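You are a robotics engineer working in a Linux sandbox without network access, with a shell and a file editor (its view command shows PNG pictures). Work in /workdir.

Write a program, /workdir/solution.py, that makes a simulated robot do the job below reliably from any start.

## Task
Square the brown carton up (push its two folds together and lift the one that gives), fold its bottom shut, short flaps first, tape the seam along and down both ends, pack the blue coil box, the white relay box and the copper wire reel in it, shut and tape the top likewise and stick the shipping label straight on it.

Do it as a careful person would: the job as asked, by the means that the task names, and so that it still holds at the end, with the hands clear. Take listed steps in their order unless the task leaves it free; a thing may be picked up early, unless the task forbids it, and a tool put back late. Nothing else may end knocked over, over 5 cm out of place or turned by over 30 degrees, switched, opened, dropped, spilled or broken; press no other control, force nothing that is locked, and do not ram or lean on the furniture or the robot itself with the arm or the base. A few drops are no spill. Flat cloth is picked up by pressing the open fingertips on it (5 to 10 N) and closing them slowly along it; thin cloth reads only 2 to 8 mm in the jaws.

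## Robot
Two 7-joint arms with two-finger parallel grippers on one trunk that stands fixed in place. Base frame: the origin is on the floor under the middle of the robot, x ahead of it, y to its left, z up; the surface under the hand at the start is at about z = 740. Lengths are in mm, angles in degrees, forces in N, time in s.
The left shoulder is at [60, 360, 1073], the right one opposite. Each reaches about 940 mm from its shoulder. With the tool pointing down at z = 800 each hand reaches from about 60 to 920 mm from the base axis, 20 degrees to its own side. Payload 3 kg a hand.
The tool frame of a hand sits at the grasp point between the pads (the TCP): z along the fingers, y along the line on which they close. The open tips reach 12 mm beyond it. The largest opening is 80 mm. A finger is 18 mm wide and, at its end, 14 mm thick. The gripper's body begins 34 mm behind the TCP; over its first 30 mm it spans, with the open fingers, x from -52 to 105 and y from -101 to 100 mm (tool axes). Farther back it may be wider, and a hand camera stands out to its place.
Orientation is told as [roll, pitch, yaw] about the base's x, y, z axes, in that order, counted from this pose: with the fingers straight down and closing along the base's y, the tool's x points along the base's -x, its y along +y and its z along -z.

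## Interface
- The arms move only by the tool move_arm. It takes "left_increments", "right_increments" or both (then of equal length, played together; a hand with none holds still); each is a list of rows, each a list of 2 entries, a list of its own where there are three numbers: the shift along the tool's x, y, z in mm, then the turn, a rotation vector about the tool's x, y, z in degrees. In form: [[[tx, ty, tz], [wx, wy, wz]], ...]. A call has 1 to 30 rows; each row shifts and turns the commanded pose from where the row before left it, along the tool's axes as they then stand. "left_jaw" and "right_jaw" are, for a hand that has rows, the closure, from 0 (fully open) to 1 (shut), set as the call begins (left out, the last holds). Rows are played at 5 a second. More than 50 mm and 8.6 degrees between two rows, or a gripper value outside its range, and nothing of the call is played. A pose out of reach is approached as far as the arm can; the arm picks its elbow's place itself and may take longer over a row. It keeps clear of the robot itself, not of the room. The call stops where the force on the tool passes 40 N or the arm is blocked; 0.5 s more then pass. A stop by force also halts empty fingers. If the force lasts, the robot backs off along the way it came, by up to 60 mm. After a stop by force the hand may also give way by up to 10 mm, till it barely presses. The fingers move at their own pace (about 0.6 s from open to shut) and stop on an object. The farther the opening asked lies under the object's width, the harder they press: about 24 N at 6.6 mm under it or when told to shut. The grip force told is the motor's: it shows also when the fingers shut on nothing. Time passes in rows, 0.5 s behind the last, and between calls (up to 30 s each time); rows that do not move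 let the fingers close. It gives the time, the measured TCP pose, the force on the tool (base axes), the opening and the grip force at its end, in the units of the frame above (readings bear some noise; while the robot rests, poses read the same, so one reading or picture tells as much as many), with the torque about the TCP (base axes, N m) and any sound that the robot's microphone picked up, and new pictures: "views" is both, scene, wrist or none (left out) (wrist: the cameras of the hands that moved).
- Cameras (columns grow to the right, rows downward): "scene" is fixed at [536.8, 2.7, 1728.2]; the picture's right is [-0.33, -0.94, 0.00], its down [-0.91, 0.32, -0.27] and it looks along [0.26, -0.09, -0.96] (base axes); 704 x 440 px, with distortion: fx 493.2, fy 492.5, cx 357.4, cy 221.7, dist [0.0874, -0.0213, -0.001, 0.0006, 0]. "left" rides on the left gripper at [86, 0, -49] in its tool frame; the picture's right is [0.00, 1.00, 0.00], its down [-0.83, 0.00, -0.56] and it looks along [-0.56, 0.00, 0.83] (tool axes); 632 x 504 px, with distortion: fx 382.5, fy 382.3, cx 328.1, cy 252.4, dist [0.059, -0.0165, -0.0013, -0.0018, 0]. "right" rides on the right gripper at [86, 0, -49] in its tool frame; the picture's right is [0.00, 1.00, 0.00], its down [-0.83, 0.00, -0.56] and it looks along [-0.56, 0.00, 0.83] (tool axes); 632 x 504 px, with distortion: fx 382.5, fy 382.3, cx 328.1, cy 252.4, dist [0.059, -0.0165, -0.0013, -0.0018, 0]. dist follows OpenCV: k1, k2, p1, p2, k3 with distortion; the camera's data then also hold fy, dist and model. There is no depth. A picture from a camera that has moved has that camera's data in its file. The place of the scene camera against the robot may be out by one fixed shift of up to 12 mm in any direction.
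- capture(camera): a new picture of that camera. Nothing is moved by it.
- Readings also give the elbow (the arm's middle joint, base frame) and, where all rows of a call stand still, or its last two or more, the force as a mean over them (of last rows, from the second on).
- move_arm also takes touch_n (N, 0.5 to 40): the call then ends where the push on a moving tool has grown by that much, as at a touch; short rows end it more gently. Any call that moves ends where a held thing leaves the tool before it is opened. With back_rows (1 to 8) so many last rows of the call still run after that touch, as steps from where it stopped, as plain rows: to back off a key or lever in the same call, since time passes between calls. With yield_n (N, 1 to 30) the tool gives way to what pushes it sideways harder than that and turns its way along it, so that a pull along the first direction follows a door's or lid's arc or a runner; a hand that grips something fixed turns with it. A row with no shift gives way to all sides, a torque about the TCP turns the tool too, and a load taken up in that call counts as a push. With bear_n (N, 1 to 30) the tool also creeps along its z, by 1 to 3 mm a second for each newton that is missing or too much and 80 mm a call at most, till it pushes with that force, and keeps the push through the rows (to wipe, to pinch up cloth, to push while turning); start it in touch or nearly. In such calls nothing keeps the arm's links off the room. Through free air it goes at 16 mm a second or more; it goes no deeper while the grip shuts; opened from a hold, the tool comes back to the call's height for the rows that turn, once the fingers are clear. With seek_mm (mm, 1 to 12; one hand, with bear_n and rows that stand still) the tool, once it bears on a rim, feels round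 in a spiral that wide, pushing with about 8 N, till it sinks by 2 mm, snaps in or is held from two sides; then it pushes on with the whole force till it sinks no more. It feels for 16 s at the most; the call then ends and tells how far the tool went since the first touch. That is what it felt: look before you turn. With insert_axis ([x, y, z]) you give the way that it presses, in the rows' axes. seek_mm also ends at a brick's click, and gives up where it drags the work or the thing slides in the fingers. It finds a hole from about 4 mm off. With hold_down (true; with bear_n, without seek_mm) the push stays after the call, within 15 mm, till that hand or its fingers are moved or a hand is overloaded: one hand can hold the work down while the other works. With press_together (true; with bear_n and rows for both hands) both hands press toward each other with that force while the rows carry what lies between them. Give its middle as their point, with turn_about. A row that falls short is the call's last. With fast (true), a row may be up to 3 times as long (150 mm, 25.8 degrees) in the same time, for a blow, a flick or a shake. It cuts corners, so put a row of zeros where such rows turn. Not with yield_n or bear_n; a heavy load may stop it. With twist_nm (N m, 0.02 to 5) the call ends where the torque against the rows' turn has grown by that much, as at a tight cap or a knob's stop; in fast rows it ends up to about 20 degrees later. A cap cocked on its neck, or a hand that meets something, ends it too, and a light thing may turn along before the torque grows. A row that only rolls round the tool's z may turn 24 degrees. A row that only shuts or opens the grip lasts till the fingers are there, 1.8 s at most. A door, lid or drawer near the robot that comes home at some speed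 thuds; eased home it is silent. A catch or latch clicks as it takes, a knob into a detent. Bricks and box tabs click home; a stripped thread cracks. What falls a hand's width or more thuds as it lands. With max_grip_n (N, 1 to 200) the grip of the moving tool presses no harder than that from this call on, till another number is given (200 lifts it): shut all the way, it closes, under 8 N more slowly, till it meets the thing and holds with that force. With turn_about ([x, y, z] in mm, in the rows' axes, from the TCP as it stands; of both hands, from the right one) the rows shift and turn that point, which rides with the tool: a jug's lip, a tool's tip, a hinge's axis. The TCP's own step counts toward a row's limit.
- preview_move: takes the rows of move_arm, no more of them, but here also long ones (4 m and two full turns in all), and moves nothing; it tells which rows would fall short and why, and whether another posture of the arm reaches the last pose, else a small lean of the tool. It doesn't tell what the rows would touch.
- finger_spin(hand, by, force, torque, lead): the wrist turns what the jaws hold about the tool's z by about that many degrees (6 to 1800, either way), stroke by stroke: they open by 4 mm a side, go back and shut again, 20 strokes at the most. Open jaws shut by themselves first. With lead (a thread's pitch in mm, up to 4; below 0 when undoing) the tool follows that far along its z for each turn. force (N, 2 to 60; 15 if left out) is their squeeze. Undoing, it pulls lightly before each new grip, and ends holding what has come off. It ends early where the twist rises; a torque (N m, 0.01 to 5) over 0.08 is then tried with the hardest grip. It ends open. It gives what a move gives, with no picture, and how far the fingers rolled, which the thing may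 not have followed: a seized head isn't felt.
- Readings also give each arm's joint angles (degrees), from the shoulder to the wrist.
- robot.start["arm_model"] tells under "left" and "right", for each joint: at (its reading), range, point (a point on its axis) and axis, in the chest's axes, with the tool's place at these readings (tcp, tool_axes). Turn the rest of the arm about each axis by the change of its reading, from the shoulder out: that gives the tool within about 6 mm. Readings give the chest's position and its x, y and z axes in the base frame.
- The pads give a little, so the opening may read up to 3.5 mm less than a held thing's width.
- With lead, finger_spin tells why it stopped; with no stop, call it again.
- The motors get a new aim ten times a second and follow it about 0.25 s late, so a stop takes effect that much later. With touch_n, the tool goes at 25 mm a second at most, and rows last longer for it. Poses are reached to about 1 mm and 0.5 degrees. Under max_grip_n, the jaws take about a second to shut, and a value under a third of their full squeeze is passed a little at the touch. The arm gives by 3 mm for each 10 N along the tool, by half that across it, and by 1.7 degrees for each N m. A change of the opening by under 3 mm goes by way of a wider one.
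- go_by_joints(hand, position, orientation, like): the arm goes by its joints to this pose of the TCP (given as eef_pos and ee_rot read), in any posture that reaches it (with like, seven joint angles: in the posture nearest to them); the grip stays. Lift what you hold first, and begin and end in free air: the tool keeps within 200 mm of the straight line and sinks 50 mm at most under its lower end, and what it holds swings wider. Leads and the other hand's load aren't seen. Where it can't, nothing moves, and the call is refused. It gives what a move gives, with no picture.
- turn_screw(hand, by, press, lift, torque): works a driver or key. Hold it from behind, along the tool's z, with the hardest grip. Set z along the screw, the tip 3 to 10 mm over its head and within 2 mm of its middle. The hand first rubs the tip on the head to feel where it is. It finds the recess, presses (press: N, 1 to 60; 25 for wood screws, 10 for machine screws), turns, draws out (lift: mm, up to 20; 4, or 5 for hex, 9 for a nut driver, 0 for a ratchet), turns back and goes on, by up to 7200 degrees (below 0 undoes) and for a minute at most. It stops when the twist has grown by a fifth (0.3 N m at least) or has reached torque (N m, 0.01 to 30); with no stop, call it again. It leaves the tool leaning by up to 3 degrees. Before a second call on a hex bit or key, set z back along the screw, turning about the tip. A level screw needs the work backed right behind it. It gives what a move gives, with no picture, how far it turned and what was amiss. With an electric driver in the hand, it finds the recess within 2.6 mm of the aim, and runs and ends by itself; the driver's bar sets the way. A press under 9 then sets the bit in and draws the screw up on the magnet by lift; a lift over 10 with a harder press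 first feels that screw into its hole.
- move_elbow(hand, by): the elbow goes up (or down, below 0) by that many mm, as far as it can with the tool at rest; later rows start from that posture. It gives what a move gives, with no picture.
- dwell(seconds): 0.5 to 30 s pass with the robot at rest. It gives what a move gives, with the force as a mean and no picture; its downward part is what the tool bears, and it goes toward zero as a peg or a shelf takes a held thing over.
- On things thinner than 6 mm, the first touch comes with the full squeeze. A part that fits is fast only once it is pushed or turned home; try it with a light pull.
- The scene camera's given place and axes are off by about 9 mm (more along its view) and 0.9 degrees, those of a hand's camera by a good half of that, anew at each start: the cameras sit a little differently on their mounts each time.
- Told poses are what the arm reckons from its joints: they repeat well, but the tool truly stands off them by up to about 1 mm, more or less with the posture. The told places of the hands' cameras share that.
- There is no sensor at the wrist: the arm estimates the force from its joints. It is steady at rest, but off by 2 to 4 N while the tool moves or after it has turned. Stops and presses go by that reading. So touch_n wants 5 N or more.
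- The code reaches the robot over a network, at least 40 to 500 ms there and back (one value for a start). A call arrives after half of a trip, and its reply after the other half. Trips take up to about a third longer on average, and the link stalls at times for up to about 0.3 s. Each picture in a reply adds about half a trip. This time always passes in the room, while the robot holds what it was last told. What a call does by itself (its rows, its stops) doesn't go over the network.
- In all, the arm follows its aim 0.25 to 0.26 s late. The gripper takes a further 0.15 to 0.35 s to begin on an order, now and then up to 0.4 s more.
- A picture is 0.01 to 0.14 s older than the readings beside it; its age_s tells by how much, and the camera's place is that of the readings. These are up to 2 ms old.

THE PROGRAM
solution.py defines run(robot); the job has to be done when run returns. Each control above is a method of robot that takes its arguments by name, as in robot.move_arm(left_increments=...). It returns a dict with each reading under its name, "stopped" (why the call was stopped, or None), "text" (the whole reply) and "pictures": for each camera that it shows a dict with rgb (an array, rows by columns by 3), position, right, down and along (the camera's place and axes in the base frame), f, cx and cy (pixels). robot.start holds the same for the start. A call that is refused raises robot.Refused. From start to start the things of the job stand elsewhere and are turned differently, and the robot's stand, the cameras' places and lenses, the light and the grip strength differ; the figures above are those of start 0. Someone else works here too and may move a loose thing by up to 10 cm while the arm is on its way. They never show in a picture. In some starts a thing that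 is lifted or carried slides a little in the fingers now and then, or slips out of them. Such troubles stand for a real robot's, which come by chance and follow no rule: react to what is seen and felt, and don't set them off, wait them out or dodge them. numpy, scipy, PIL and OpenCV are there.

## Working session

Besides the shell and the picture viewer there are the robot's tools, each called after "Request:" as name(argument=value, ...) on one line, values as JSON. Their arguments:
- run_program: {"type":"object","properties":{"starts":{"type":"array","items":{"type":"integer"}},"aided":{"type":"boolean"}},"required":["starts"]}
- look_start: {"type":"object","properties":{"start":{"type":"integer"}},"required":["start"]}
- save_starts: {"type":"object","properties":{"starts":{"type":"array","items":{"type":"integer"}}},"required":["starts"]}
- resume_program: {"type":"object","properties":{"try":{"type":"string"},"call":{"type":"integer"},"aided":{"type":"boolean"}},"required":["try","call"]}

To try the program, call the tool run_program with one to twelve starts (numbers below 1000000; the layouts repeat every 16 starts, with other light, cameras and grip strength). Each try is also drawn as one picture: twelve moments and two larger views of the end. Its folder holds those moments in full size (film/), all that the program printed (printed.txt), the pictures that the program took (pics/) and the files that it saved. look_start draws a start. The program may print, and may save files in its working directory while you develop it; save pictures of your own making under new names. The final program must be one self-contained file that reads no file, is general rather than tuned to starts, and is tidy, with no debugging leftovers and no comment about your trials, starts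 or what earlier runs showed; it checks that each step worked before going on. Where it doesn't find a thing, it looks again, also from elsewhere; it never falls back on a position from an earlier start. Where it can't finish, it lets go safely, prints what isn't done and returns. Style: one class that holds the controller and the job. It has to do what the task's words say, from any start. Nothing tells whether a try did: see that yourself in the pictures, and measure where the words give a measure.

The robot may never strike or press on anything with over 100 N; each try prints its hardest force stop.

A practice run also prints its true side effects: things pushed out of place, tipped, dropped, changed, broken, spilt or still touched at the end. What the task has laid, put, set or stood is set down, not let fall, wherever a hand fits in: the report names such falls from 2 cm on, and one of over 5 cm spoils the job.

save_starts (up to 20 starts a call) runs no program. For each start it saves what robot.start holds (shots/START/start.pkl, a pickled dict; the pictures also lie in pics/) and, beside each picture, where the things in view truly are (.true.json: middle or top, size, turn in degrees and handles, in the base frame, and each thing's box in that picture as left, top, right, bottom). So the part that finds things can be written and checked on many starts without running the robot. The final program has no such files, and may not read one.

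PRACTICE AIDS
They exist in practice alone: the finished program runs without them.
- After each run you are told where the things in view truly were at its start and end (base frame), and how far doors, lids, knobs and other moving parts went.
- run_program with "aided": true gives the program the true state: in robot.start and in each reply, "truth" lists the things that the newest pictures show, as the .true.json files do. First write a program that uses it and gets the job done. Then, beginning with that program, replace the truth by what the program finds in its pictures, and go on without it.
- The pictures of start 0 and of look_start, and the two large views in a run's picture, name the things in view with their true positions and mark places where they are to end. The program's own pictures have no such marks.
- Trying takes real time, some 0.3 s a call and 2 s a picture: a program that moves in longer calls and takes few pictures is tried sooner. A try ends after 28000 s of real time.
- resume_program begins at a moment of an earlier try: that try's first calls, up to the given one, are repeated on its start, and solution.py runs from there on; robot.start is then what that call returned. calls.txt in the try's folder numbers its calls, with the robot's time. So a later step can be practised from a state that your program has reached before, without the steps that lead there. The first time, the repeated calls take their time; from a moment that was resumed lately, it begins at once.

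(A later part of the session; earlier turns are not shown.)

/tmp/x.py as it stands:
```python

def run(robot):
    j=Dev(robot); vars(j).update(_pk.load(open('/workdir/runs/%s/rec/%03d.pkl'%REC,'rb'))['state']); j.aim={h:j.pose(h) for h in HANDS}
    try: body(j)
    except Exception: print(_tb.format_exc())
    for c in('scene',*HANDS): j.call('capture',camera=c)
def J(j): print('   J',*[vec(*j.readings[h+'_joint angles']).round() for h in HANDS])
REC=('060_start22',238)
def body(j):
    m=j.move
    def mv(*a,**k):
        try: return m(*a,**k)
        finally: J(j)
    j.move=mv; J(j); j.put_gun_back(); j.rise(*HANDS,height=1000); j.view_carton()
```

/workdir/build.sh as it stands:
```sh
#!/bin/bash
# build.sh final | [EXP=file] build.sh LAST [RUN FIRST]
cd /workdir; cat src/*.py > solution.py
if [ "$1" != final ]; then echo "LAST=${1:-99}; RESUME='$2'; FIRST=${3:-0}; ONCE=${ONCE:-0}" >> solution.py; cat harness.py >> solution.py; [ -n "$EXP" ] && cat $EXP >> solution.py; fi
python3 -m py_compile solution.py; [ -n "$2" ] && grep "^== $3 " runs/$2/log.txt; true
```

```bash
cd /workdir; EXP=/tmp/x.py ./build.sh 10; grep -n "" runs/060_start22/calls.txt | sed -n 250,262p; cat harness.py
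```

```text
250:250 726.2 s move_arm
251:251 728.0 s move_arm
252:252 729.9 s move_arm
253:253 731.7 s move_arm
254:254 735.0 s move_arm
255:255 737.0 s move_arm
256:256 739.8 s move_arm
257:257 742.3 s move_arm
258:258 748.9 s move_arm
259:259 749.9 s move_arm
260:260 750.0 s capture
261:261 750.1 s capture
262:262 750.3 s capture


# ======== development harness ========
import sys as _sys, os as _os, pickle as _pk, time as _tm, builtins as _bi, traceback as _tb
np.set_printoptions(precision=1,suppress=True,linewidth=250)
_log=open('log.txt','w')
def print(*a): _bi.print(*a,file=_log,flush=True)
_TN={GUN:'red tape gun'}
class Dev(CartonPacker):
    truth={}; n=0; fresh=[]
    def call(s,control,**k):
        t=_tm.process_time(); r=super().call(control,**k); s.n+=1
        for x in r.get('truth') or []: s.truth[x['name']]=x
        s.fresh=r.get('truth') or s.fresh
        if r.get('pictures'):
            _os.makedirs('rec',exist_ok=True)
            _pk.dump(dict(readings={a:b for a,b in s.readings.items() if a not in('pictures',)},truth=s.fresh,state=s.dump(),
                pictures={c:{**p,'rgb':cv2.imencode('.png',np.uint8(p['rgb'])[:,:,::-1])[1]} for c,p in r['pictures'].items()}),open('rec/%03d.pkl'%s.n,'wb'))
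        return r
    def dump(s): return {a:b for a,b in vars(s).items() if a not in('robot','pictures','readings') and not callable(b)}
    def where(s): return '>'.join(f.name for f in _tb.extract_stack()[:-2] if f.filename.endswith('solution.py') and f.name not in('run','attempt','<lambda>','<module>','move','travel','spot_carton','find_carton','refine','search','carton_now'))
    def move(s,left=None,right=None,**k):
        try: return super().move(left,right,**k)
        finally:
            o=''
            for h,p in(('left',left),('right',right)):
                if p is None: continue
                g=p if isinstance(p,tuple) else p[-1]; P,R=s.pose(h); q=np.array(s.readings[h+'_joint angles'])
                lim=np.minimum(q-[-164,-99,-164,6,-164,-33,-209],[164,99,164,174,164,179,119]-q)
                o+=' %s%s e%.1f F%s w%.1f'%(h[0],P.round().astype(int),np.linalg.norm(P-g[0]),s.force(h).round().astype(int),s.opening(h))+(' LIM%d=%d'%(lim.argmin()+1,q[lim.argmin()]) if lim.min()<8 else '')
                if h=='right' and 'right' in s.held: o+=' T%.2f el%d'%(vec(*s.readings['right_wrist_torque'])@R[:,2],s.readings['right_elbow'][2])
            print('%3d %5.1f %s%s %s %s%s'%(s.n,s.readings['time_s'],s.where(),o,s.heard[:60],'PIC' if k.get('views') else '',' STOP '+s.readings['stopped'][:100] if s.readings['stopped'] else ''))
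            if k.get('views') and s.held: s.inhand()
    def inhand(s):
        for h,t in s.held.items():
            for x in s.fresh:
                if x['name']==_TN.get(t.name,t.name): P,R=s.pose(h); print('      !inhand',t.name,R.T@(vec(*x['centre'])-P),R.T@(vec(*x['handles'][0])-P) if x.get('handles') else '')
    def true_place(s,n):
        t=next((x for x in s.fresh if x['name']==_TN.get(n,n)),None)
        if not t: return None
        if n==GUN: return vec(*(vec(*t['handles'][0])+57*axes(t['yaw'])[0])[:2],t['yaw']) if 'handles' in t else None
        return vec(*t['centre'][:2],t['yaw']+90*(n==LABEL))
    def spot(s,n,pics,near=None,span=125):
        r=super().spot(n,pics,near,span)
        if 'calibrate' not in s.where():
            t=s.true_place(n); e=None
            if r and t is not None: e=r.place-t; e[2]=wrap(e[2],0,THINGS[n].period)
            print('      spot',n,[p.camera for p in pics],r and '%s sc%.2f sh%.2f'%(r.place,r.score,r.share),'err',e, '' if r else t)
        return r
    def spot_carton(s,pics,stance,guess,span=125,swing=15):
        r=super().spot_carton(pics,stance,guess,span,swing)
        if 'calibrate' not in s.where():
            T={x['name'][13:]:x for x in s.fresh if x['name'].startswith('brown carton')}; e=''
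            if '' in T:
                c=vec(*T['']['centre'])
                if stance=='lying': e=r.place[:3]-vec(*c[:2],T['']['yaw']+90)
                else:
                    f=carton_plates(r.place,stance)[[1,3]].mean(1); d=f-c; d=d[np.linalg.norm(d,axis=1).argmin()]
                    e=vec(*d,wrap(r.place[2]-T['']['yaw'],0,90))
            print('      carton',stance,''.join(p.camera[0] for p in pics),r.place.round().astype(int),'sc%.2f sh%.2f'%(r.score,r.share),'err',e,' '.join(''.join(w[0] for w in n.split())+'=%d'%t['now'] for n,t in sorted(T.items()) if 'now' in t and ('wall' not in n or n=='left wall')))
        return r
    def calibrate(s,pics):
        super().calibrate(pics); print('      mounts',s.mounts)
    def tape_cover(s,*a):
        r=super().tape_cover(*a); print('      !tape %.2f'%r); return r
    def refine(s,m,f,*a):
        r=super().refine(m,f,*a)
        if len(a[0])!=8 and s.where().split('>')[-1] in('gun_seat','labelled'): print('      !fit',r[0],'%.2f'%r[1])
        return r
    def search(s,*a):
        r=super().search(*a)
        if s.where().split('>')[-1] in('pack','labelled') and a[1]=='any': print('      !search %.2f'%r[0],r[1])
        return r
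    def choose_site(s):
        r=super().choose_site(); p,sp=s.opening_room(r); print('      site',r,'room %.0f spare %.0f'%(clearance(p,s.obstacles(*GOODS)),sp),'table',s.table,'clutter',len(s.clutter)); return r
    def attempt(s,title,step):
        titles=[t for t,_ in s.steps()]; k=titles.index(title) if title in titles else -1
        if 0<=k<FIRST: return True
        if k>LAST: return False
        print('== %d %s call %d t %.1f cpu %.0f'%(k,title,s.n,s.readings['time_s'],_tm.process_time()))
        _pk.dump(s.dump(),open('cp%d.pkl'%k,'wb'))
        if not(ONCE and k>=3): return super().attempt(title,step)
        for i in range(ONCE):
            try: step(); return True
            except RuntimeError as e:
                print('FAILED',title,e)
                keep=s.pictures; s.pictures={}
                for c in('scene',*HANDS): s.call('capture',camera=c)
                s.pictures=keep
                if i==ONCE-1: raise SystemExit
                s.let_go()
def run(robot):
    j=Dev(robot)
    if RESUME: vars(j).update(_pk.load(open('/workdir/runs/%s/cp%d.pkl'%(RESUME,FIRST),'rb')))
    try: j.run()
    except Exception: print(_tb.format_exc()); raise
```

```bash
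cd /workdir; grep -nE "^ ?(22[0-9]|23[0-9]|24[0-9]|25[0-9]|26[0-9]) " runs/060_start22/log.txt | cut -c1-200; tail -3 runs/060_start22/calls.txt; wc -l runs/060_start22/calls.txt; ls runs | tail -20
```

```text
301:220 637.7 seal>shut>fold_short_flaps l[615 -89 834] e3.8 F[ 3 -5  3] w56.2 r[ 738 -162  832] e2.1 F[-2  1  1] w55.9  
302:221 640.7 seal>shut>fold_short_flaps l[607 -84 976] e0.9 F[-2 -4  1] w56.4 r[ 754 -173  956] e1.1 F[ 0  2 -3] w56.2  
303:222 643.5 seal>shut>fold_short_flaps r[ 606 -321 1101] e0.8 F[0 1 0] w56.2  PIC
305:223 647.0 seal>shut l[700 -92 906] e1.3 F[-3 -6  4] w79.9  
306:224 648.8 seal>shut l[702 -90 840] e5.3 F[-2 -4 11] w79.9  
307:225 651.0 seal>shut>fold_right_flap r[ 608 -279  873] e0.5 F[1 1 0] w40.3  
308:226 656.1 seal>shut>fold_right_flap r[ 684 -160  859] e3.0 F[-2 -2  5] w40.3  
309:227 658.4 seal>shut l[682  -9 955] e0.9 F[-3 -6  3] w79.9  PIC
311:228 663.1 seal>shut l[676  31 887] e2.0 F[-4 -2  2] w43.9  
312:229 668.5 seal>shut l[602 -86 859] e10.7 F[-8 -1 18] w44.2  
313:230 671.6 seal>shut r[ 607 -321 1102] e0.6 F[ 1  1 -1] w40.3  PIC
315:231 675.2 seal>take_gun r[ 559 -500 1049] e1.5 F[ 0  1 -1] w40.3  
316:232 677.6 seal>take_gun>pick r[ 750 -610  883] e1.0 F[2 0 1] w60.2  PIC
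318:233 679.9 seal>take_gun>pick r[ 754 -612  814] e0.5 F[0 0 0] w60.2  
319:234 682.3 seal>take_gun>pick r[ 753 -612  770] e0.6 F[0 2 1] w60.2  
320:235 684.4 seal>take_gun>pick>grip r[ 754 -612  769] e0.7 F[-1  2  1] w22.1  
321:236 686.2 seal>take_gun>rise r[ 753 -612  969] e0.9 F[ 0  0 -4] w22.1 T0.07 el1259  
322:238 693.6 seal>take_gun r[ 833 -222 1045] e1.9 F[ 1  2 -2] w21.8 T0.16 el1274  PIC
327:240 696.2 seal>roll_tape r[ 815 -209  981] e1.5 F[-1  1 -2] w21.8 T0.10 el1259  
328:241 698.2 seal>roll_tape>lay_tail><genexpr>>roll r[ 798 -200  980] e2.8 F[ 3  0 -1] w22.1 T-0.44 el1269 rip 
329:242 700.1 seal>roll_tape>lay_tail><genexpr>>roll r[ 795 -198  996] e3.5 F[ 4  0 -3] w22.1 T-0.58 el1279 rip 
330:243 702.1 seal>roll_tape>lay_tail><genexpr>>roll r[ 795 -198 1015] e3.0 F[ 4  1 -3] w22.1 T-0.50 el1287 rip 
331:244 705.5 seal>roll_tape>roll r[ 758 -174 1035] e2.7 F[0 1 3] w22.1 T0.05 el1317 rip 
332:245 707.6 seal>roll_tape><genexpr>>roll r[ 733 -159 1035] e2.6 F[1 0 5] w22.1 T0.09 el1328 rip 
333:246 712.1 seal>roll_tape>roll r[ 642 -102 1029] e3.7 F[0 0 7] w22.1 T-0.49 el1361 rip, rip, rip 
334:247 715.9 seal>roll_tape l[691 -70 902] e2.4 F[-3 -3  4] w40.1  
335:248 717.5 seal>roll_tape l[692 -71 860] e8.0 F[-5 -5 14] w40.3  
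336:249 723.2 seal>roll_tape>roll r[ 503  -14 1001] e2.8 F[3 1 6] w22.3 T-0.60 el1382 rip, rip, rip 
337:250 726.2 seal>roll_tape r[429  32 914] e2.5 F[ 0  2 -2] w21.8 LIM5=159 T0.38 el1350  
338:251 728.0 seal>roll_tape>lay_tail><genexpr>>roll r[438  27 916] e2.3 F[-6  6 -2] w22.1 LIM5=157 T0.77 el1350 rip 
339:252 729.9 seal>roll_tape>lay_tail><genexpr>>roll r[439  26 897] e2.2 F[-5  5 -1] w22.1 LIM5=156 T0.72 el1339 rip 
340:253 731.7 seal>roll_tape>lay_tail><genexpr>>roll r[438  26 881] e1.6 F[-4  5 -1] w22.1 T0.77 el1326 rip 
341:254 735.0 seal>roll_tape>roll r[480   1 943] e2.1 F[-1  2 -1] w22.1 T0.50 el1362  
342:255 737.0 seal>roll_tape>roll r[495  -9 955] e1.4 F[-4  4 -2] w22.6 T0.73 el1365 snap 
343:256 739.8 seal>roll_tape r[ 429  -26 1064] e2.3 F[ 0  1 -3] w22.1 T0.30 el1394  
344:257 742.3 seal>roll_tape l[ 607   82 1102] e1.1 F[-3 -4  1] w40.1  
345:259 749.9 seal>put_gun_back r[ 748 -520 1016] e93.4 F[1 0 2] w0.0   STOP stopped in row 3 (right hand): the held thing left the tool; the commanded pose is now the measured 
347:263 751.1 let_go>rise l[ 608   82 1123] e2.0 F[-2 -4  2] w40.1  
348:264 752.9 let_go>grip r[ 748 -520 1016] e0.1 F[0 1 2] w40.1  
349:265 753.6 let_go>rise r[ 747 -520 1035] e0.3 F[2 0 1] w40.1  
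350:267 760.2 seal>fetch_gun>find>park l[ 371  542 1030] e2.1 F[-2 -3  2] w40.1 r[ 370 -540 1031] e0.9 F[ 0  1 -1] w40.1  PIC
352:268 764.2 seal>fetch_gun>shift>pick r[ 696 -439  892] e0.7 F[ 1  0 -1] w43.9  PIC
354:269 766.4 seal>fetch_gun>shift>pick r[ 695 -444  822] e1.3 F[0 2 0] w43.9  
304 848.1 s go_by_joints
305 849.1 s move_arm
306 853.3 s move_arm
306 runs/060_start22/calls.txt
059_start12
059_start14
059_start15
059_start3
059_start4
059_start5
059_start7
059_start8
060_start17
060_start18
060_start19
060_start20
060_start22
060_start24
060_start25
060_start26
060_start29
060_start44
060_start48
060_start53
```

Request:
resume_program(try="060_start22", call=256, aided=true)

```text
start 22: the program ran to its end; ended at 767 s after 14 calls; force stops 2, the hardest at 40 N; side effects: blue coil box was let fall 2 cm into its place; picture: runs/061_start22/film.png
truly, at the start (base frame, mm): brown carton middle [735.0, -206.0, 742.0], turned -72.0 degrees; blue coil box middle [752.0, 138.0, 758.0], turned -167.0 degrees; brown carton inside top [693.0, -220.0, 818.0], turned -72.0 degrees; white relay box middle [670.0, 275.0, 757.0], turned -43.0 degrees; copper wire reel middle [630.0, 69.0, 760.0], turned 102.0 degrees; shipping label middle [779.0, 9.0, 815.0], turned -92.0 degrees; masking tape middle [790.0, 305.0, 752.0], turned -90.0 degrees; brown carton front bottom flap middle [651.0, -234.0, 742.0], turned to 0.0 degrees (shut 90.0, open 0.0); brown carton back bottom flap middle [698.0, -376.0, 751.0], turned to 0.0 degrees (shut 90.0, open 0.0); brown carton left bottom flap middle [643.0, -199.0, 748.0], turned to 0.0 degrees (shut 90.0, open 0.0); brown carton right bottom flap middle [712.0, -408.0, 744.0], turned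 to -0.0 degrees (shut 90.0, open 0.0); label feeder middle [812.0, 8.0, 777.0], turned -92.0 degrees; brown carton back wall middle [782.0, -348.0, 751.0], turned to 178.0 degrees (shut 90.0, open 0.0); brown carton left wall middle [724.0, -172.0, 748.0], turned to 2.0 degrees (shut 90.0, open 0.0)
truly, at the end (base frame, mm): brown carton middle [640.0, -195.0, 792.0], turned 147.0 degrees; shipping label middle [779.0, 9.0, 815.0], turned -92.0 degrees; brown carton front top flap middle [661.0, -163.0, 843.0], turned to 90.2 degrees (shut 90.0, open 0.0); brown carton right top flap middle [618.0, -88.0, 839.0], turned to 89.9 degrees (shut 90.0, open 0.0); brown carton back top flap middle [697.0, -94.0, 843.0], turned to 90.2 degrees (shut 90.0, open 0.0); brown carton left top flap middle [740.0, -170.0, 839.0], turned to 89.9 degrees (shut 90.0, open 0.0); brown carton right wall middle [585.0, -68.0, 792.0], turned to 87.4 degrees (shut 90.0, open 0.0); brown carton back wall middle [718.0, -62.0, 792.0], turned to 92.6 degrees (shut 90.0, open 0.0); brown carton left wall middle [773.0, -189.0, 792.0], turned to 87.4 degrees (shut 90.0, open 0.0); label feeder middle [812.0, 8.0, 777.0], turned -92.0 degrees; brown carton front bottom flap middle [661.0, -163.0, 742.0], turned to 90.0 degrees (shut 90.0, open 0.0)
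truly, parts that move: brown carton front bottom flap turns from 90 (shut) to 0 (open) degrees: 0 at the start, -106.2 to 90.9 on the way, 90 at the end; brown carton back bottom flap turns from 90 (shut) to 0 (open) degrees: 0 at the start, -106.9 to 90.3 on the way, 90 at the end; brown carton left bottom flap turns from 90 (shut) to 0 (open) degrees: 0 at the start, 0 to 127.5 on the way, 89.7 at the end; brown carton right bottom flap turns from 90 (shut) to 0 (open) degrees: -0 at the start, -0 to 119.2 on the way, 89.7 at the end; brown carton back wall turns from 90 (shut) to 0 (open) degrees: 178 at the start, 45.2 to 178 on the way, 92.6 at the end; brown carton left wall turns from 90 (shut) to 0 (open) degrees: 2 at the start, 2 to 134.8 on the way, 87.4 at the end; brown carton left top flap turns from 90 (shut) to 0 (open) degrees: 0 at the start, -110.6 to 120.4 on the way, 89.9 at the end; brown carton front top flap turns from 90 (shut) to 0 (open) degrees: 0 at the start, -107.5 to 90.3 on the way, 90.2 at the end
```

```bash
cd /workdir; cut -c1-220 runs/061_start22/log.txt
```

```text
   J [ -5.  76.  61.  64. -30.  65. -84.] [  7. -19.  30. 159. 154.  58. -16.]
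239 745.8 body>put_gun_back>mv r[ 542 -310  953] e1.7 F[ 1  0 -3] w22.1 T-0.14 el1390  
   J [ -5.  76.  61.  64. -30.  65. -84.] [-18.  -1.  24. 139.   1.  42.  37.]
240 746.6 body>put_gun_back>set_down>rise>mv r[ 542 -310  953] e2.0 F[ 1  0 -4] w22.1 T-0.16 el1390  
   J [ -6.  76.  61.  64. -30.  65. -84.] [-18.  -1.  24. 139.   1.  42.  37.]
241 750.5 body>put_gun_back>set_down>mv r[ 753 -610  789] e4.9 F[ 0 -1 -5] w22.1 T-0.06 el1181  
   J [ -6.  76.  61.  64. -30.  65. -84.] [-32.  56.  16.  76. -18.  50. -29.]
242 752.4 body>put_gun_back>set_down>mv r[ 753 -610  769] e1.4 F[ 0 -1 -2] w22.1 T0.02 el1171   STOP stopped in row 5 (right hand): the force on the tool changed by as much as was asked; the commanded 
   J [ -5.  76.  61.  64. -30.  65. -84.] [-32.  58.  16.  76. -18.  48. -29.]
243 754.1 body>put_gun_back>set_down>grip>mv r[ 754 -610  768] e1.1 F[ 1 -2  0] w60.0 T0.15 el1167  
   J [ -5.  76.  61.  64. -30.  65. -84.] [-31.  59.  16.  74. -18.  49. -29.]
244 755.3 body>put_gun_back>set_down>mv r[ 754 -609  883] e1.8 F[ 0 -1 -1] w60.0  PIC
   J [ -5.  76.  61.  64. -30.  65. -84.] [-32.  48.  17.  77. -15.  58. -30.]
245 756.8 body>rise>mv l[ 692  -71 1000] e0.5 F[-1 -4  1] w40.1 r[ 756 -609 1000] e3.4 F[ 0 -3 -2] w60.0  
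   J [ -6.  65.  65.  60. -24.  75. -81.] [-32.  40.  18.  71. -12.  70. -32.]
246 759.5 body>view_carton>mv l[ 608   81 1101] e0.6 F[-2 -3  1] w40.1 r[ 612 -320 1102] e4.5 F[0 0 1] w60.0  PIC
   J [-47.  22.  79. 110. -16.  57. -33.] [-36.  -3.  36. 118.  16.  62. -77.]
249 765.8 body>view_carton>mv l[ 608   81 1102] e0.4 F[-1 -4  2] w40.1 r[ 608 -321 1102] e0.6 F[2 0 0] w60.0  PIC
   J [ 19.   6.   6. 110.  10.  56. -50.] [  1.  -3.   0. 119.  14.  60. -76.]
      carton upright srl [ 680 -128  -33   93   80   84   85   86] sc0.89 sh0.93 err [1.6 0.7 0.5 0.2] btf=90 fbf=90 ftf=90 ltf=89 lw=87 rtf=89
```

```bash
cd /workdir; cat dry.py | head -60; cat src/4_plan.py
```

```text
from pdraw import *
import traceback,collections,rec
from scipy.spatial import cKDTree
class Dry(CartonPacker):
    def pose(s,h): return s.aim[h] if hasattr(s,'aim') else super().pose(h)
    def force(s,h): return vec(0,20*HANDS[h],20)
    def opening(s,h): return s.jaw[h]
    def call(s,c,**k): return {'stopped':None}
    def unwind(s,*h): pass
    def look_again(s,n,h,t=0): pass
    def find(s,n): pass
    def find_carton(s): return s.carton
    def taped(s): s.tp=not getattr(s,"tp",True); s.view_carton(); return s.tp
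    def gun_seat(s): return 0*Z,np.eye(3)
    def search(s,*a): return 1,None
    def labelled(s): s.lb=not getattr(s,"lb",True); return s.lb
    def contents(s): return 0
    def squeeze(s,y): return 10
    def grip(s,h,o): s.jaw[h]=o or s.w; return s.jaw[h]
    def pick(s,n,h,p,o,w): s.w=w; super().pick(n,h,p,o,w); s.w=3
    def move(s,left=None,right=None,jaws=None,**k):
        s.jaw.update(jaws or {}); P={h:[p] if isinstance(p,tuple) else list(p) for h,p in(('left',left),('right',right)) if p is not None}
        f=[f for f in traceback.extract_stack() if f.filename=='<string>' and f.name not in('move','travel','rise','grip','roll')][-1]; w='%s:%d'%(f.name,f.lineno)
        for i in range(max(map(len,P.values()))):
            a=dict(s.aim)
            for h in P: s.aim[h]=P[h][min(i,len(P[h])-1)]
            for t in(.25,.5,.75,1):
                now={h:(a[h][0]+(s.aim[h][0]-a[h][0])*t,a[h][1]@Rotation.from_rotvec(Rotation.from_matrix(a[h][1].T@s.aim[h][1]).as_rotvec()*t).as_matrix()) for h in HANDS}
                pts={h:hand_points([now[h]],round(s.jaw[h])) for h in HANDS}
                for h in P:
                    s.rec(w,h[0]+' reach',spare_reach(h,now[h])); s.rec(w,h[0]+' feeder',clearance(pts[h],s.solids(LABEL)) if LABEL in s.places else 99); s.rec(w,h[0]+' table',pts[h][:,2].min()-TABLE+8)
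                    s.rec(w,h[0]+' goods',clearance(pts[h],s.solids(*[g for g in GOODS if g in s.places])+s.clutter)+(50 if f.name in('pick','set_down','pack') else 0))
                    if 'right' not in s.held: s.rec(w,h[0]+' gun',clearance(pts[h],s.solids(GUN))+(50 if f.name in('pick','set_down') else 0))
                s.rec(w,'hands',cKDTree(pts['left']).query(pts['right'])[0].min()-5)
        s.heard="rip snap"; s.pictures={"left":0}; s.readings["right_wrist_torque"]=[.3,.6,0]; return False
    def rec(s,w,k,v): s.R[w,k]=min(s.R.get((w,k),999),v)
def dry(L,lim=12):
    j0=layout(L); j=Dry(j0.robot); vars(j).update(vars(j0)); j.R={}; j.jaw={'left':80,'right':80}; j.w=3; j.park(*HANDS); j.make_room()
    j.carton[:3]=j.site; j.view_carton(); j.pop_open(j.site); j.view_carton(); j.overfold(j.site,21); j.carton[3]=80
    j.stand_up(); j.seal(); j.turn_over()
    for n in GOODS: j.pack(n)
    j.seal(); j.stick_label()
    return {k:round(v) for k,v in j.R.items() if v<lim}
if __name__=='__main__':
    A=collections.defaultdict(dict)
    for a in sys.argv[1:]:
        if '=' in a: exec(a); continue
        try:
            for k,v in dry(int(a)).items(): A[k][a]=v
        except RuntimeError as e: print(a,e)
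    for k,v in A.items(): print(*k,*(['%s:%d'%x for x in v.items()] if len(set(v.values()))>1 or len(v)<3 else ['all',*set(v.values())]))
    # ------------------------------------------------------------ planning

    def solids(self, *names):
        return [prism(placed(solid, self.places[name])) for name in names for solid in THINGS[name].solids]

    def obstacles(self, *but):
        """All that stands on the table, except the carton and the things named."""
        return self.clutter + self.solids(*(name for name in self.places if name not in but))

    def carton_solid(self, state=None, stance=None):
        state = self.carton if state is None else state
        return prism(carton_plates(state, stance or self.stance).reshape(-1, 3))

    def tumble_room(self, tumble, start, end):
        """The points that the hands sweep in a turn of the carton, and their spare reach."""
        pairs = [tumbling(tumble, start, end, progress, 0, press)
                 for progress, press in ((0, -18), (0.5, 0), (1, -18))]
        spare = min(spare_reach(hand, pose) for pair in pairs for hand, pose in zip(HANDS, pair))
        return hand_points([pose for pair in pairs for pose in pair], 44), spare

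    def opening_room(self, site):
        """The points that carton and hands sweep from here until it stands, and the spare reach."""
        flat = block((-128, 128), (-262, 112), (0,), 20)
        overfolded = block((-128, 128), (0,), (0, 106), 20) @ np.array([X, Y, Y + Z]) + 112 * Y
        left = [at_left_fold(site, 0, 12, 1), at_left_fold(site, 24, 20, 8), at_left_fold(site, 24, 45, 12)]
        right = [at_right_fold(site, 0, -12, 6), astride_fold(site, 133, 0)]
        hands, spare = self.tumble_room(STAND_UP, site, standing_place(site))
        points = [placed(flat, self.carton[:3] + (site - self.carton[:3]) * k) for k in (0.25, 0.5, 0.75, 1)]
        points += [placed(overfolded, site), hand_points(left + right, 56), hands]
        return np.vstack(points), min(spare, *(spare_reach("left", pose) for pose in left),
                                      *(spare_reach("right", pose) for pose in right))

    def working_room(self):
        """The points that carton and hands sweep low over the table once it stands."""
        footprints = [placed(disc(radius, 0), place) for radius in (50, 100, 145)
                      for place in (WORK, TURNING, standing_place(self.site))]
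        return np.vstack([*footprints, *(self.tumble_room(tumble, TURNING, TURNING)[0]
                                         for tumble in (ONTO_END, ONTO_BOTTOM))])

    def choose_site(self):
        """Where to open the carton: in reach, clear of what stays, and with few goods in the way."""
        fixed, goods = self.obstacles(*GOODS), [self.solids(name) for name in GOODS]

        def cost(site):
            points, spare = self.opening_room(site)
            return (30 * max(0, 20 - clearance(points[points[:, 2] < TABLE + 60], fixed))
                    + 30 * max(0, 20 - spare) + 60 * sum(clearance(points, good) < 15 for good in goods)
                    + abs(site - vec(680, -150, 5)) @ vec(0.8, 0.2, 2))

        sites = product(np.arange(self.table[0][0] + 70, 711, 20), range(-260, 1, 15), (0, 8, 16))
        return min((vec(*site) for site in sites), key=cost)

    def grasp_pose(self, name, place, grasp):
        ahead = axes(wrap(place[2], grasp.heading, THINGS[name].period))[0]
        height = THINGS[name].size[2] - grasp.depth
        return at_tip(on_table(place, height) + ahead * grasp.shift, leaning(-ahead, grasp.lean))

    def grasp_room(self, name, place, grasp, obstacles):
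        """The room that a hand has on its way to a grasp; negative if it can't get there."""
        pose = self.grasp_pose(name, place, grasp)
        poses = [pose, shifted(pose, -50 * pose[1][:, 2]), shifted(pose, -HOVER * pose[1][:, 2]),
                 shifted(pose, 60 * Z)]
        return hand_room(grasp.hand, poses, grasp.opening, obstacles)

    def grasps(self, name, place, ways, obstacles):
        """The possible grasps of these ways (hand, lean, shift, depth), the best first."""
        headings = range(0, 360, 15) if name == REEL else (place[2], place[2] + 180)
        rated = []
        for (hand, lean, shift, depth), heading in product(ways, headings):
            grasp = SimpleNamespace(hand=hand, lean=lean, shift=shift, depth=depth, heading=heading,
                                    opening=THINGS[name].size[1] + 22)
            room = self.grasp_room(name, place, grasp, obstacles)
            if room > 4:
                roll = wrist_roll(hand, self.grasp_pose(name, place, grasp))
                rated.append((min(room, 15) - abs(lean) / 3 - abs(roll + 45) / 30
                              - 10 * (hand == "right"), grasp))
        return [grasp for _, grasp in sorted(rated, key=lambda pair: -pair[0])]

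    def packing_obstacles(self, name):
        """What will stand round a good when its turn comes to be packed."""
        open_carton = (self.carton_solid() if self.stance == "upright"
                       else self.carton_solid(vec(*WORK, 90, -62, -62, -62, -62), "upright"))
        return self.obstacles(*GOODS[:GOODS.index(name) + 1]) + [open_carton]

    def packing_grasps(self, name, place, obstacles=None):
        return self.grasps(name, place, [("left", *THINGS[name].pack[:3])],
                           obstacles or self.packing_obstacles(name))

    def moving_grasps(self, name, place, obstacles, hands=HANDS):
        near_end = (THINGS[name].size[0] / 2 - 20) * (name != REEL)
        ways = [(hand, lean, shift, 14) for hand in hands
                for lean, shift in ((0, 0), (-15, 0), (-30, 0), (-35, near_end), (-50, 1.25 * near_end))]
        return self.grasps(name, place, ways, obstacles)

    def free_room(self, name, places, obstacles):
        """How far a good at each of these places keeps from all else; negative if off the table."""
        outline = block(*((-size / 2, size / 2) for size in THINGS[name].size[:2]), (0,), 15)
        points = np.array([placed(outline, place) for place in places])
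        on_it = ((points[..., :2] > self.table[0] + 18) & (points[..., :2] < self.table[1] - 18))
        return np.where(on_it.all(axis=(1, 2)), distances(points, obstacles).min(axis=1), -1)

    def settled(self, name, place, keep_free, later, margin=0):
        """Whether a good stands out of the way on the left; given what stands `later`, fit to pack."""
        if clearance(keep_free, [prism(placed(THINGS[name].solids[0], place))]) < 12 + margin:
            return False
        return place[1] > 60 if later is None else any(
            self.grasp_room(name, place, grasp, later) > 3 + margin
            for grasp in self.packing_grasps(name, place, later))

    def plan_shift(self, name, keep_free, anchor, to_pack, beyond=-60):
        """A spot, and the grasps here and there, that bring a good on toward packing, or None.

        The spot is out of the way, fit for packing if that is asked, and as near to the anchor as can be;
        or else it is one where the left hand can take over.
        """
        start, thing = self.places[name], THINGS[name]
        obstacles, later = self.obstacles(name) + [self.carton_solid()], self.packing_obstacles(name)
        grasps = self.moving_grasps(name, start, obstacles)
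        kinds = [next(grasp for grasp in grasps if (grasp.hand, grasp.lean) == kind)
                 for kind in dict.fromkeys((grasp.hand, grasp.lean) for grasp in grasps)]
        if not grasps:
            return None
        spots = [vec(*spot) for spot in product(range(600, 860, 15), np.arange(beyond, 400, 15),
                                                range(0, thing.period, 30))]
        spots.sort(key=lambda spot: np.linalg.norm(spot[:2] - anchor)
                   + abs(wrap(spot[2] - start[2], 0, thing.period)) / 6)
        rooms = self.free_room(name, spots, obstacles) if spots else []

        def for_good(spot):
            return self.settled(name, spot, keep_free, later if to_pack else None, 6)

        def for_now(spot):
            return (all(grasp.hand == "right" for grasp in grasps)
                    and self.moving_grasps(name, spot, obstacles, ["left"]))

        for suits, options, (least, most) in product(
                (for_good, for_now), (kinds[:2], kinds[2:]), ((30, np.inf), (14, 30))):
            for spot in (spot for spot, room in zip(spots, rooms)
                         if options and least < room <= most and suits(spot)):
                turns = range(0, 360, 15) if name == REEL else (spot[2], spot[2] + 180)
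                for grasp in options:
                    for heading in sorted(turns, key=lambda heading: abs(wrap(heading - grasp.heading))):
                        setting = SimpleNamespace(**{**vars(grasp), "heading": heading})
                        if self.grasp_room(name, spot, setting, obstacles) > 9:
                            return spot, grasp, setting
        return None

    def nudging(self, name, place, hand, lean, roll):
        """Shut fingertips on top of a good; the hand leans toward its shoulder."""
        ahead = axes(azimuth(on_table(place) - shoulder(hand)))[0]
        rotation = leaning(ahead, -lean) @ turn(Z, -HANDS[hand] * roll)
        position = at_tip(on_table(place, THINGS[name].size[2]), rotation)[0]
        return position + Z * (abs(rotation[2, :2]) @ (9, 14)), rotation

    def plan_nudge(self, name):
        """A near place to slide a good to, where it can be gripped, and the hand's way; or None."""
        start, obstacles = self.places[name], self.obstacles(name) + [self.carton_solid()]
        if self.moving_grasps(name, start, obstacles):
            return None
        least = min(8, self.free_room(name, [start], obstacles)[0] - 2)
        for distance, heading in product((40, 60, 80, 110), range(0, 360, 20)):
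            way = [start + axes(heading)[0] * distance * share for share in (0, 0.25, 0.5, 0.75, 1)]
            if (self.free_room(name, way, obstacles).min() > least
                    and all(self.moving_grasps(name, place, obstacles) for place in way[-2:])):
                for lean, hand, roll in product((0, 20, 35, 45), HANDS, (180, 90, 270, 45, 20, 0)):
                    poses = [self.nudging(name, place, hand, lean, roll) for place in way[::2]]
                    if hand_room(hand, poses, 4, obstacles) > 3:
                        return way[-1], (hand, lean, roll)
        return None

    def plan_move(self, names, keep_free, anchor, to_pack):
        """The next move for one of these goods, or for another one in their way; or None."""
        names = sorted(names, key=lambda name: np.linalg.norm(self.places[name][:2] - anchor))
        for name in names:
            if plan := self.plan_shift(name, keep_free, anchor, name in to_pack):
                return self.shift, name, *plan
        for name in names:
            if plan := self.plan_nudge(name):
                return self.nudge_good, name, *plan
        for name in (name for name in GOODS if name in self.places and name not in names):
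            if plan := self.plan_shift(name, keep_free, anchor, name in to_pack, self.places[name][1] + 25):
                return self.shift, name, *plan
        return None

    def plan_moves(self, goods, keep_free):
        """The shortest sequence found that settles these goods; if need be, only the first fit to pack."""
        real, best = self.places, None
        for to_pack, anchor in product((goods, goods[:1]), ((660, 270), (600, 400), (780, 220), (600, 200))):
            self.places, moves = dict(real), []
            while len(moves) < (4 + 4 * (len(to_pack) == 1) if best is None else len(best) - 1) + 1:
                names = [name for name in goods if not self.settled(
                    name, self.places[name], keep_free, self.packing_obstacles(name) if name in to_pack else None)]
                move = names and self.plan_move(names, keep_free, anchor, to_pack)
                if not move:
                    best = best if names else moves
                    break
                moves.append(move)
                self.places[move[1]] = move[2]
            if best is not None and (len(best) < 3 or anchor == (600, 200)):
                break
        self.places = real
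        if best is None:
            raise RuntimeError("there is no room to arrange the goods")
        return best
```

```bash
cd /workdir; ./show.py 060_start53 -a 88-150 | cut -c1-230
```

```text
--- 060_start53
 89 260.5 tumble>view_l[608 81 1101] e0.3 F[2 0 -1] w43.7 r[607 -323 1101] e1.8 F[-2 1 2] w44.0 PIC
 bottom up srl [659 -157 -90 90 1 0 -1 1] sc0.88 sh0.95 err [-0.4 -0.5 0.5 -0] bbf=0 fbf=0 ftf=0 lbf=0 ltf=0 lw=90 rbf=0 rtf=0
== 4 shut and tape the bottom call 89 t 260.5 cpu 45
 bottom up srl [659 -157 -90 90 1 0 -1 1] sc0.87 sh0.95 err [-0.4 -0.5 0.5 -0] bbf=0 fbf=0 ftf=0 lbf=0 ltf=0 lw=90 rbf=0 rtf=0
 bottom up srl [659 -157 -90 90 1 0 -1 1] sc0.87 sh0.95 err [-0.4 -0.5 0.5 -0] bbf=0 fbf=0 ftf=0 lbf=0 ltf=0 lw=90 rbf=0 rtf=0
 bottom up srl [659 -157 -90 90 1 0 -1 1] sc0.87 sh0.95 err [-0.4 -0.5 0.5 -0] bbf=0 fbf=0 ftf=0 lbf=0 ltf=0 lw=90 rbf=0 rtf=0
 90 268.4 open_out>align r[584 -158 975] e2.2 F[0 -1 -1] w56.2
 91 270.7 align>grip r[584 -158 975] e2.1 F[0 0 -1] w3.3
 92 274.5 open_out>align r[645 -188 976] e1.8 F[-1 0 0] w3.3
 93 276.5 align>grip r[645 -188 976] e1.8 F[-1 0 1] w40.3
 94 277.9 open_out>align r[645 -187 1068] e1.3 F[0 0 0] w40.3
 95 281.6 align>view_l[607 81 1101] e0.3 F[2 0 -3] w43.7 r[606 -323 1101] e1.8 F[-2 1 2] w40.3 PIC
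 bottom up srl [692 -131 -29 77 0 0 0 3] sc0.80 sh0.90 err [-1.4 0.4 0.5 -0.7] bbf=0 btf=0 fbf=1 ftf=0 lbf=0 ltf=0 lw=76 rbf=0 rtf=0
 bottom up srl [692 -131 -29 77 0 0 0 3] sc0.88 sh0.90 err [-1.3 0.4 0.5 -0.7] bbf=0 btf=0 fbf=1 ftf=0 lbf=0 ltf=0 lw=76 rbf=0 rtf=0
 96 285.8 open_out>splay l[717 -82 988] e1.5 F[0 0 0] w55.9 r[665 -181 989] e1.1 F[-1 0 2] w56.2
 97 289.4 open_out>splay l[751 -22 919] e4.3 F[3 0 6] w55.9 r[632 -242 918] e4.2 F[-3 0 8] w56.2
 98 292.9 open_out>splay l[737 5 1064] e1.6 F[1 0 0] w55.9 r[623 -257 1065] e1.5 F[-1 0 2] w56.2
 99 295.3 splay>view_l[606 82 1101] e1.4 F[2 -1 -3] w55.9 r[606 -322 1101] e1.8 F[-1 0 2] w56.2 PIC
 bottom up srl [689 -131 -29 81 0 -55 2 -55] sc0.86 sh0.95 err [0.1 -0.8 0.5 0.1] bbf=-55 btf=1 fbf=-55 ftf=0 lbf=0 ltf=0 lw=80 rbf=0 rtf=0
100 300.0 shut>fold_short_flaps l[560 -60 979] e0.7 F[2 0 -5] w55.9 r[807 -198 984] e1.8 F[0 0 4] w56.2
101 305.0 shut>fold_short_flaps l[624 -95 908] e2.6 F[4 -4 1] w55.9 r[751 -166 906] e2.2 F[-4 3 7] w56.2
102 308.3 shut>fold_short_flaps l[617 -92 1050] e1.6 F[3 -1 -4] w55.9 r[767 -176 1029] e1.4 F[-2 1 4] w56.2
103 311.6 shut>fold_short_flaps r[607 -322 1100] e1.6 F[-2 1 3] w56.2 PIC
 bottom up sr [696 -134 -29 88 67 -55 69 -56] sc0.83 sh0.96 err [0.6 0.8 0.5 0] bbf=-55 btf=0 fbf=-55 ftf=0 lbf=67 ltf=0 lw=88 rbf=64
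104 315.8 seal>shut l[713 -98 979] e1.2 F[0 0 -1] w79.5
105 317.8 seal>shut l[713 -98 912] e3.2 F[1 1 4] w79.9
106 320.1 shut>fold_right_flap r[631 -292 946] e1.6 F[-2 1 2] w40.3
108 327.9 shut>fold_right_flap r[702 -170 957] e27.3 F[-3 -4 6] w42.2 STOP stopped in row 11 (right hand): the force on the tool passed its limit at 40 N (the readings are fro
108 327.9 shut>fold_right_flap r[702 -170 957] e27.3 F[-3 -4 6] w42.2 STOP stopped in row 11 (right hand): the force on the tool passed its limit at 40 N (the readings are fro
FAILED shut and tape the bottom stopped in row 11 (right hand): the force on the tool passed its limit at 40 N (the readings are from after the stop); the commanded pose is now the measured one
112 330.9 let_go>rise l[720 -88 993] e13.9 F[0 0 -2] w79.5
113 332.1 let_go>rise r[702 -170 998] e2.2 F[-2 0 2] w39.2
115 337.3 taped>view_l[612 90 1097] e10.9 F[4 -2 -2] w79.5 r[607 -321 1102] e0.6 F[0 1 1] w39.2 PIC
117 341.3 taped>view_l[607 81 1102] e0.6 F[3 0 -2] w79.5 r[608 -321 1101] e0.8 F[-2 2 3] w39.2 PIC
 bottom up srl [726 -88 -28 89 67 -54 76 6] sc0.58 sh0.86 err [0.2 -0.2 0.5 0.5] bbf=-55 btf=1 fbf=5 ftf=0 lbf=75 ltf=0 lw=88 rbf=64
 bottom up srl [726 -88 -28 89 67 -54 79 6] sc0.88 sh0.86 err [0.2 -0.2 0.5 0.5] bbf=-55 btf=1 fbf=5 ftf=0 lbf=75 ltf=0 lw=88 rbf=64
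 bottom up srl [726 -88 -28 89 67 -54 79 6] sc0.88 sh0.86 err [0.2 -0.2 0.5 0.5] bbf=-55 btf=1 fbf=5 ftf=0 lbf=75 ltf=0 lw=88 rbf=64
118 347.2 open_out>align r[693 -151 976] e1.5 F[0 0 0] w56.2
119 349.4 align>grip r[693 -151 975] e1.3 F[0 0 0] w3.3
120 351.2 open_out>align r[647 -183 975] e1.1 F[0 1 1] w3.3
121 353.3 align>grip r[648 -183 975] e1.0 F[0 1 1] w40.3
122 354.8 open_out>align r[650 -179 1067] e1.2 F[0 0 -1] w40.3
123 358.4 align>view_l[607 81 1102] e0.5 F[2 0 -1] w79.5 r[607 -321 1101] e0.4 F[-1 2 2] w40.3 PIC
 bottom up srl [680 -120 -28 89 67 -54 74 6] sc0.90 sh0.93 err [-0.4 -0.1 0.5 -0.1] bbf=-55 btf=1 fbf=5 ftf=0 lbf=74 ltf=0 lw=88 rbf=64 rtf=0
 bottom up srl [680 -120 -28 89 67 -54 74 6] sc0.90 sh0.93 err [-0.4 -0.1 0.5 -0.1] bbf=-55 btf=1 fbf=5 ftf=0 lbf=74 ltf=0 lw=88 rbf=64 rtf=0
124 362.6 open_out>splay l[705 -73 987] e1.1 F[2 0 -2] w55.9 r[656 -167 987] e1.2 F[-1 0 2] w56.2
126 369.7 open_out>splay l[737 -10 915] e0.9 F[2 1 0] w55.9 r[625 -229 929] e14.5 F[0 0 31] w52.2
126 369.7 open_out>splay l[737 -10 915] e0.9 F[2 1 0] w55.9 r[625 -229 929] e14.5 F[0 0 31] w52.2
127 373.1 open_out>splay l[740 9 1065] e0.8 F[1 0 -2] w55.9 r[614 -245 1065] e1.2 F[0 2 2] w53.6
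128 375.6 splay>view_l[607 81 1102] e0.5 F[-1 -2 -1] w55.9 r[608 -320 1101] e1.0 F[-1 1 3] w53.6 PIC
 bottom up srl [648 -189 -30 83 59 -54 87 -12] sc0.67 sh0.93 err [0.2 0.1 0.5 -0.3] bbf=-55 fbf=-11 ftf=1 lbf=66 ltf=0 lw=83 rbf=57 rtf=0
129 379.3 open_out>splay l[678 -138 989] e0.7 F[3 0 -2] w55.9 r[619 -240 989] e1.0 F[0 0 2] w55.5
130 383.0 open_out>splay l[711 -81 918] e3.1 F[2 0 4] w55.9 r[587 -295 919] e4.2 F[-3 2 13] w55.5
131 386.4 open_out>splay l[704 -55 1064] e0.8 F[1 1 -2] w55.9 r[578 -311 1065] e0.8 F[-1 2 2] w55.5
132 388.9 splay>view_l[608 81 1102] e0.6 F[2 -2 -2] w55.9 r[608 -321 1101] e1.0 F[-1 0 2] w55.5 PIC
 bottom up srl [644 -197 -30 84 59 -57 89 -58] sc0.86 sh0.95 err [0.3 -0.5 0.5 -0.3] bbf=-58 fbf=-58 ftf=1 lbf=66 ltf=0 lw=84 rbf=57 rtf=0
133 393.6 shut>fold_short_flaps l[561 -148 964] e0.4 F[3 0 -4] w55.9 r[721 -242 960] e0.3 F[-2 2 4] w55.5
134 397.6 shut>fold_short_flaps l[579 -159 907] e1.6 F[5 -2 0] w55.9 r[705 -232 905] e1.1 F[-3 2 9] w55.5
135 400.9 shut>fold_short_flaps l[574 -156 1050] e0.4 F[3 -1 -5] w55.9 r[721 -241 1029] e1.0 F[-2 0 3] w55.5
136 403.9 shut>fold_short_flaps r[608 -321 1101] e0.8 F[-1 2 3] w55.5 PIC
 bottom up sr [643 -196 -28 87 73 -58 71 -58] sc0.87 sh0.97 err [0.7 0.7 0.5 -0.1] bbf=-58 btf=0 fbf=-57 ftf=0 lbf=69 ltf=0 lw=87 rbf=71
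137 408.2 seal>shut l[662 -159 979] e0.9 F[0 -1 -1] w79.5
138 410.2 seal>shut l[662 -159 911] e2.3 F[0 1 5] w79.9
139 412.4 shut>fold_right_flap r[581 -355 944] e0.5 F[-2 0 2] w39.6
141 420.5 shut>fold_right_flap r[649 -232 956] e25.6 F[-2 -2 5] w39.6 STOP stopped in row 12 (right hand): the force on the tool passed its limit at 41 N (the readings are fro
141 420.5 shut>fold_right_flap r[649 -232 956] e25.6 F[-2 -2 5] w39.6 STOP stopped in row 12 (right hand): the force on the tool passed its limit at 41 N (the readings are fro
FAILED shut and tape the bottom stopped in row 12 (right hand): the force on the tool passed its limit at 41 N (the readings are from after the stop); the commanded pose is now the measured one
145 423.5 let_go>rise l[669 -148 993] e15.1 F[-1 -1 0] w79.5
146 424.7 let_go>rise r[649 -231 998] e2.4 F[-2 0 0] w39.6
149 431.5 taped>view_l[606 82 1100] e2.0 F[2 -1 -2] w79.5 r[607 -322 1101] e0.8 F[-1 1 1] w39.6 PIC
```

```bash
cd /workdir; sed -n 1,140p src/1_head.py; cat exp4.py
```

```text
"""Erect a carton, tape its bottom, pack three goods, tape its top and label it.

Lengths are in mm and angles in degrees, in the robot's base frame. A pose is a pair
(position, rotation matrix); a place on the table is an array (x, y, yaw). Round the
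standing carton, s runs along the seam away from the robot and w across it to the left.
"""

from functools import lru_cache
from itertools import product
from types import SimpleNamespace

import cv2
import numpy as np
from scipy.spatial import ConvexHull
from scipy.spatial.transform import Rotation

X, Y, Z = np.eye(3)
HANDS = {"left": 1, "right": -1}
TOOL_DOWN = np.diag([-1.0, 1.0, -1.0])
TABLE = 740.4
HOVER = 115.0  # how far back from a grasp the hand stops to look

# Places that suit the arms' reach: for working on the carton, and for turning it between the hands.
WORK = np.array([680.0, -120.0, -28.0])
TURNING = np.array([660.0, -135.0, 0.0])

# Carton: half the inner length and width, card thickness, flap length, half wall heights.
LONG, SHORT, CARD, FLAP, LONG_WALL, SHORT_WALL = 110.0, 75.0, 3.5, 76.0, 50.5, 47.0
FAR, LEFT, NEAR, RIGHT = 4, 5, 6, 7  # a carton's state: x, y, yaw, corner angle, these flaps
MIDDLE = {"bottom up": 866.5, "upright": 792.5, "on end": 853.9}

BLUE, WHITE, REEL = "blue coil box", "white relay box", "copper wire reel"
GUN, LABEL = "tape gun", "shipping label"


# ---------------------------------------------------------------- geometry

def vec(*values):
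    return np.array(values, float)


def unit(v):
    return v / np.linalg.norm(v)


def sin(angle):
    return np.sin(np.radians(angle))


def cos(angle):
    return np.cos(np.radians(angle))


def wrap(angle, middle=0.0, period=360.0):
    """The angle equal to this one, modulo the period, that is nearest to the middle."""
    return (angle - middle + period / 2) % period - period / 2 + middle


def azimuth(v):
    return np.degrees(np.arctan2(v[1], v[0]))


def axes(yaw):
    """The level directions ahead and to the left at this yaw."""
    return vec(cos(yaw), sin(yaw), 0), vec(-sin(yaw), cos(yaw), 0)


def turn(axis, angle):
    return Rotation.from_rotvec(axis * np.radians(angle)).as_matrix()


def frame(z, x):
    """The tool rotation with the fingers along z and the camera on the side of x."""
    z = unit(z)
    x = unit(x - z * (x @ z))
    return np.column_stack([x, np.cross(z, x), z])


def leaning(side, lean):
    """Fingers down, camera on this side, the hand leaning that way by so many degrees."""
    return frame(-Z * cos(lean) - side * sin(lean), side)


def at_tip(point, rotation, x=0.0, y=0.0):
    """The pose that puts this spot of the fingers' end on the point."""
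    return point - rotation @ vec(x, y, 12), rotation


def shifted(pose, shift):
    return pose[0] + shift, pose[1]


def looking(eye, target):
    """The pose of a hand whose camera stands at the eye and looks at the target."""
    along = unit(target - eye)
    side = -unit(vec(along[0], along[1], 0))
    rotation = leaning(side, np.degrees(np.arccos(-along[2])) - 34)
    return eye - rotation @ vec(86, 0, -49), rotation


def on_table(place, height=0.0):
    return vec(place[0], place[1], TABLE + height)


def placed(points, place):
    return points @ np.array([*axes(place[2]), Z]) + on_table(place)


def block(x, y, z, spacing=np.inf):
    """Corners of a block with these ranges, or a lattice of points through it."""
    ranges = [np.linspace(r[0], r[-1], len(r) + int((r[-1] - r[0]) / spacing)) for r in (x, y, z)]
    return np.array(list(product(*ranges)))


def level_grid(middle, half, cell):
    rows, columns = np.mgrid[-half[0]:half[0] + 1, -half[1]:half[1] + 1]
    return middle + cell * np.dstack([rows, columns, 0 * rows])


def plate(length, width, *heights):
    return block((-length / 2, length / 2), (-width / 2, width / 2), heights)


def disc(radius, *heights, x=0.0, y=0.0):
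    return np.array([(x + radius * cos(a), y + radius * sin(a), height)
                     for height in heights for a in range(0, 360, 15)])


def prism(points):
    """An obstacle: the upright prism round these points, up to the highest of them."""
    return ConvexHull(points[:, :2]).equations, points[:, 2].max()


def distances(points, obstacles):
    least = np.full(points.shape[:-1], np.inf)
    for sides, top in obstacles:
        beside = (points[..., :2] @ sides[:, :2].T + sides[:, 2]).max(axis=-1)
        least = np.minimum(least, np.maximum(beside, points[..., 2] - top))
    return least


def run(robot):
    j=Dev(robot); vars(j).update(_pk.load(open('/workdir/runs/%s/rec/%03d.pkl'%REC,'rb'))['state']); j.aim={h:j.pose(h) for h in HANDS}
    try: body(j)
    except Exception: print(_tb.format_exc())
    for c in('scene',*HANDS): j.call('capture',camera=c)
def J(j): print('   J',*[vec(*j.readings[h+'_joint angles']).round() for h in HANDS])
```

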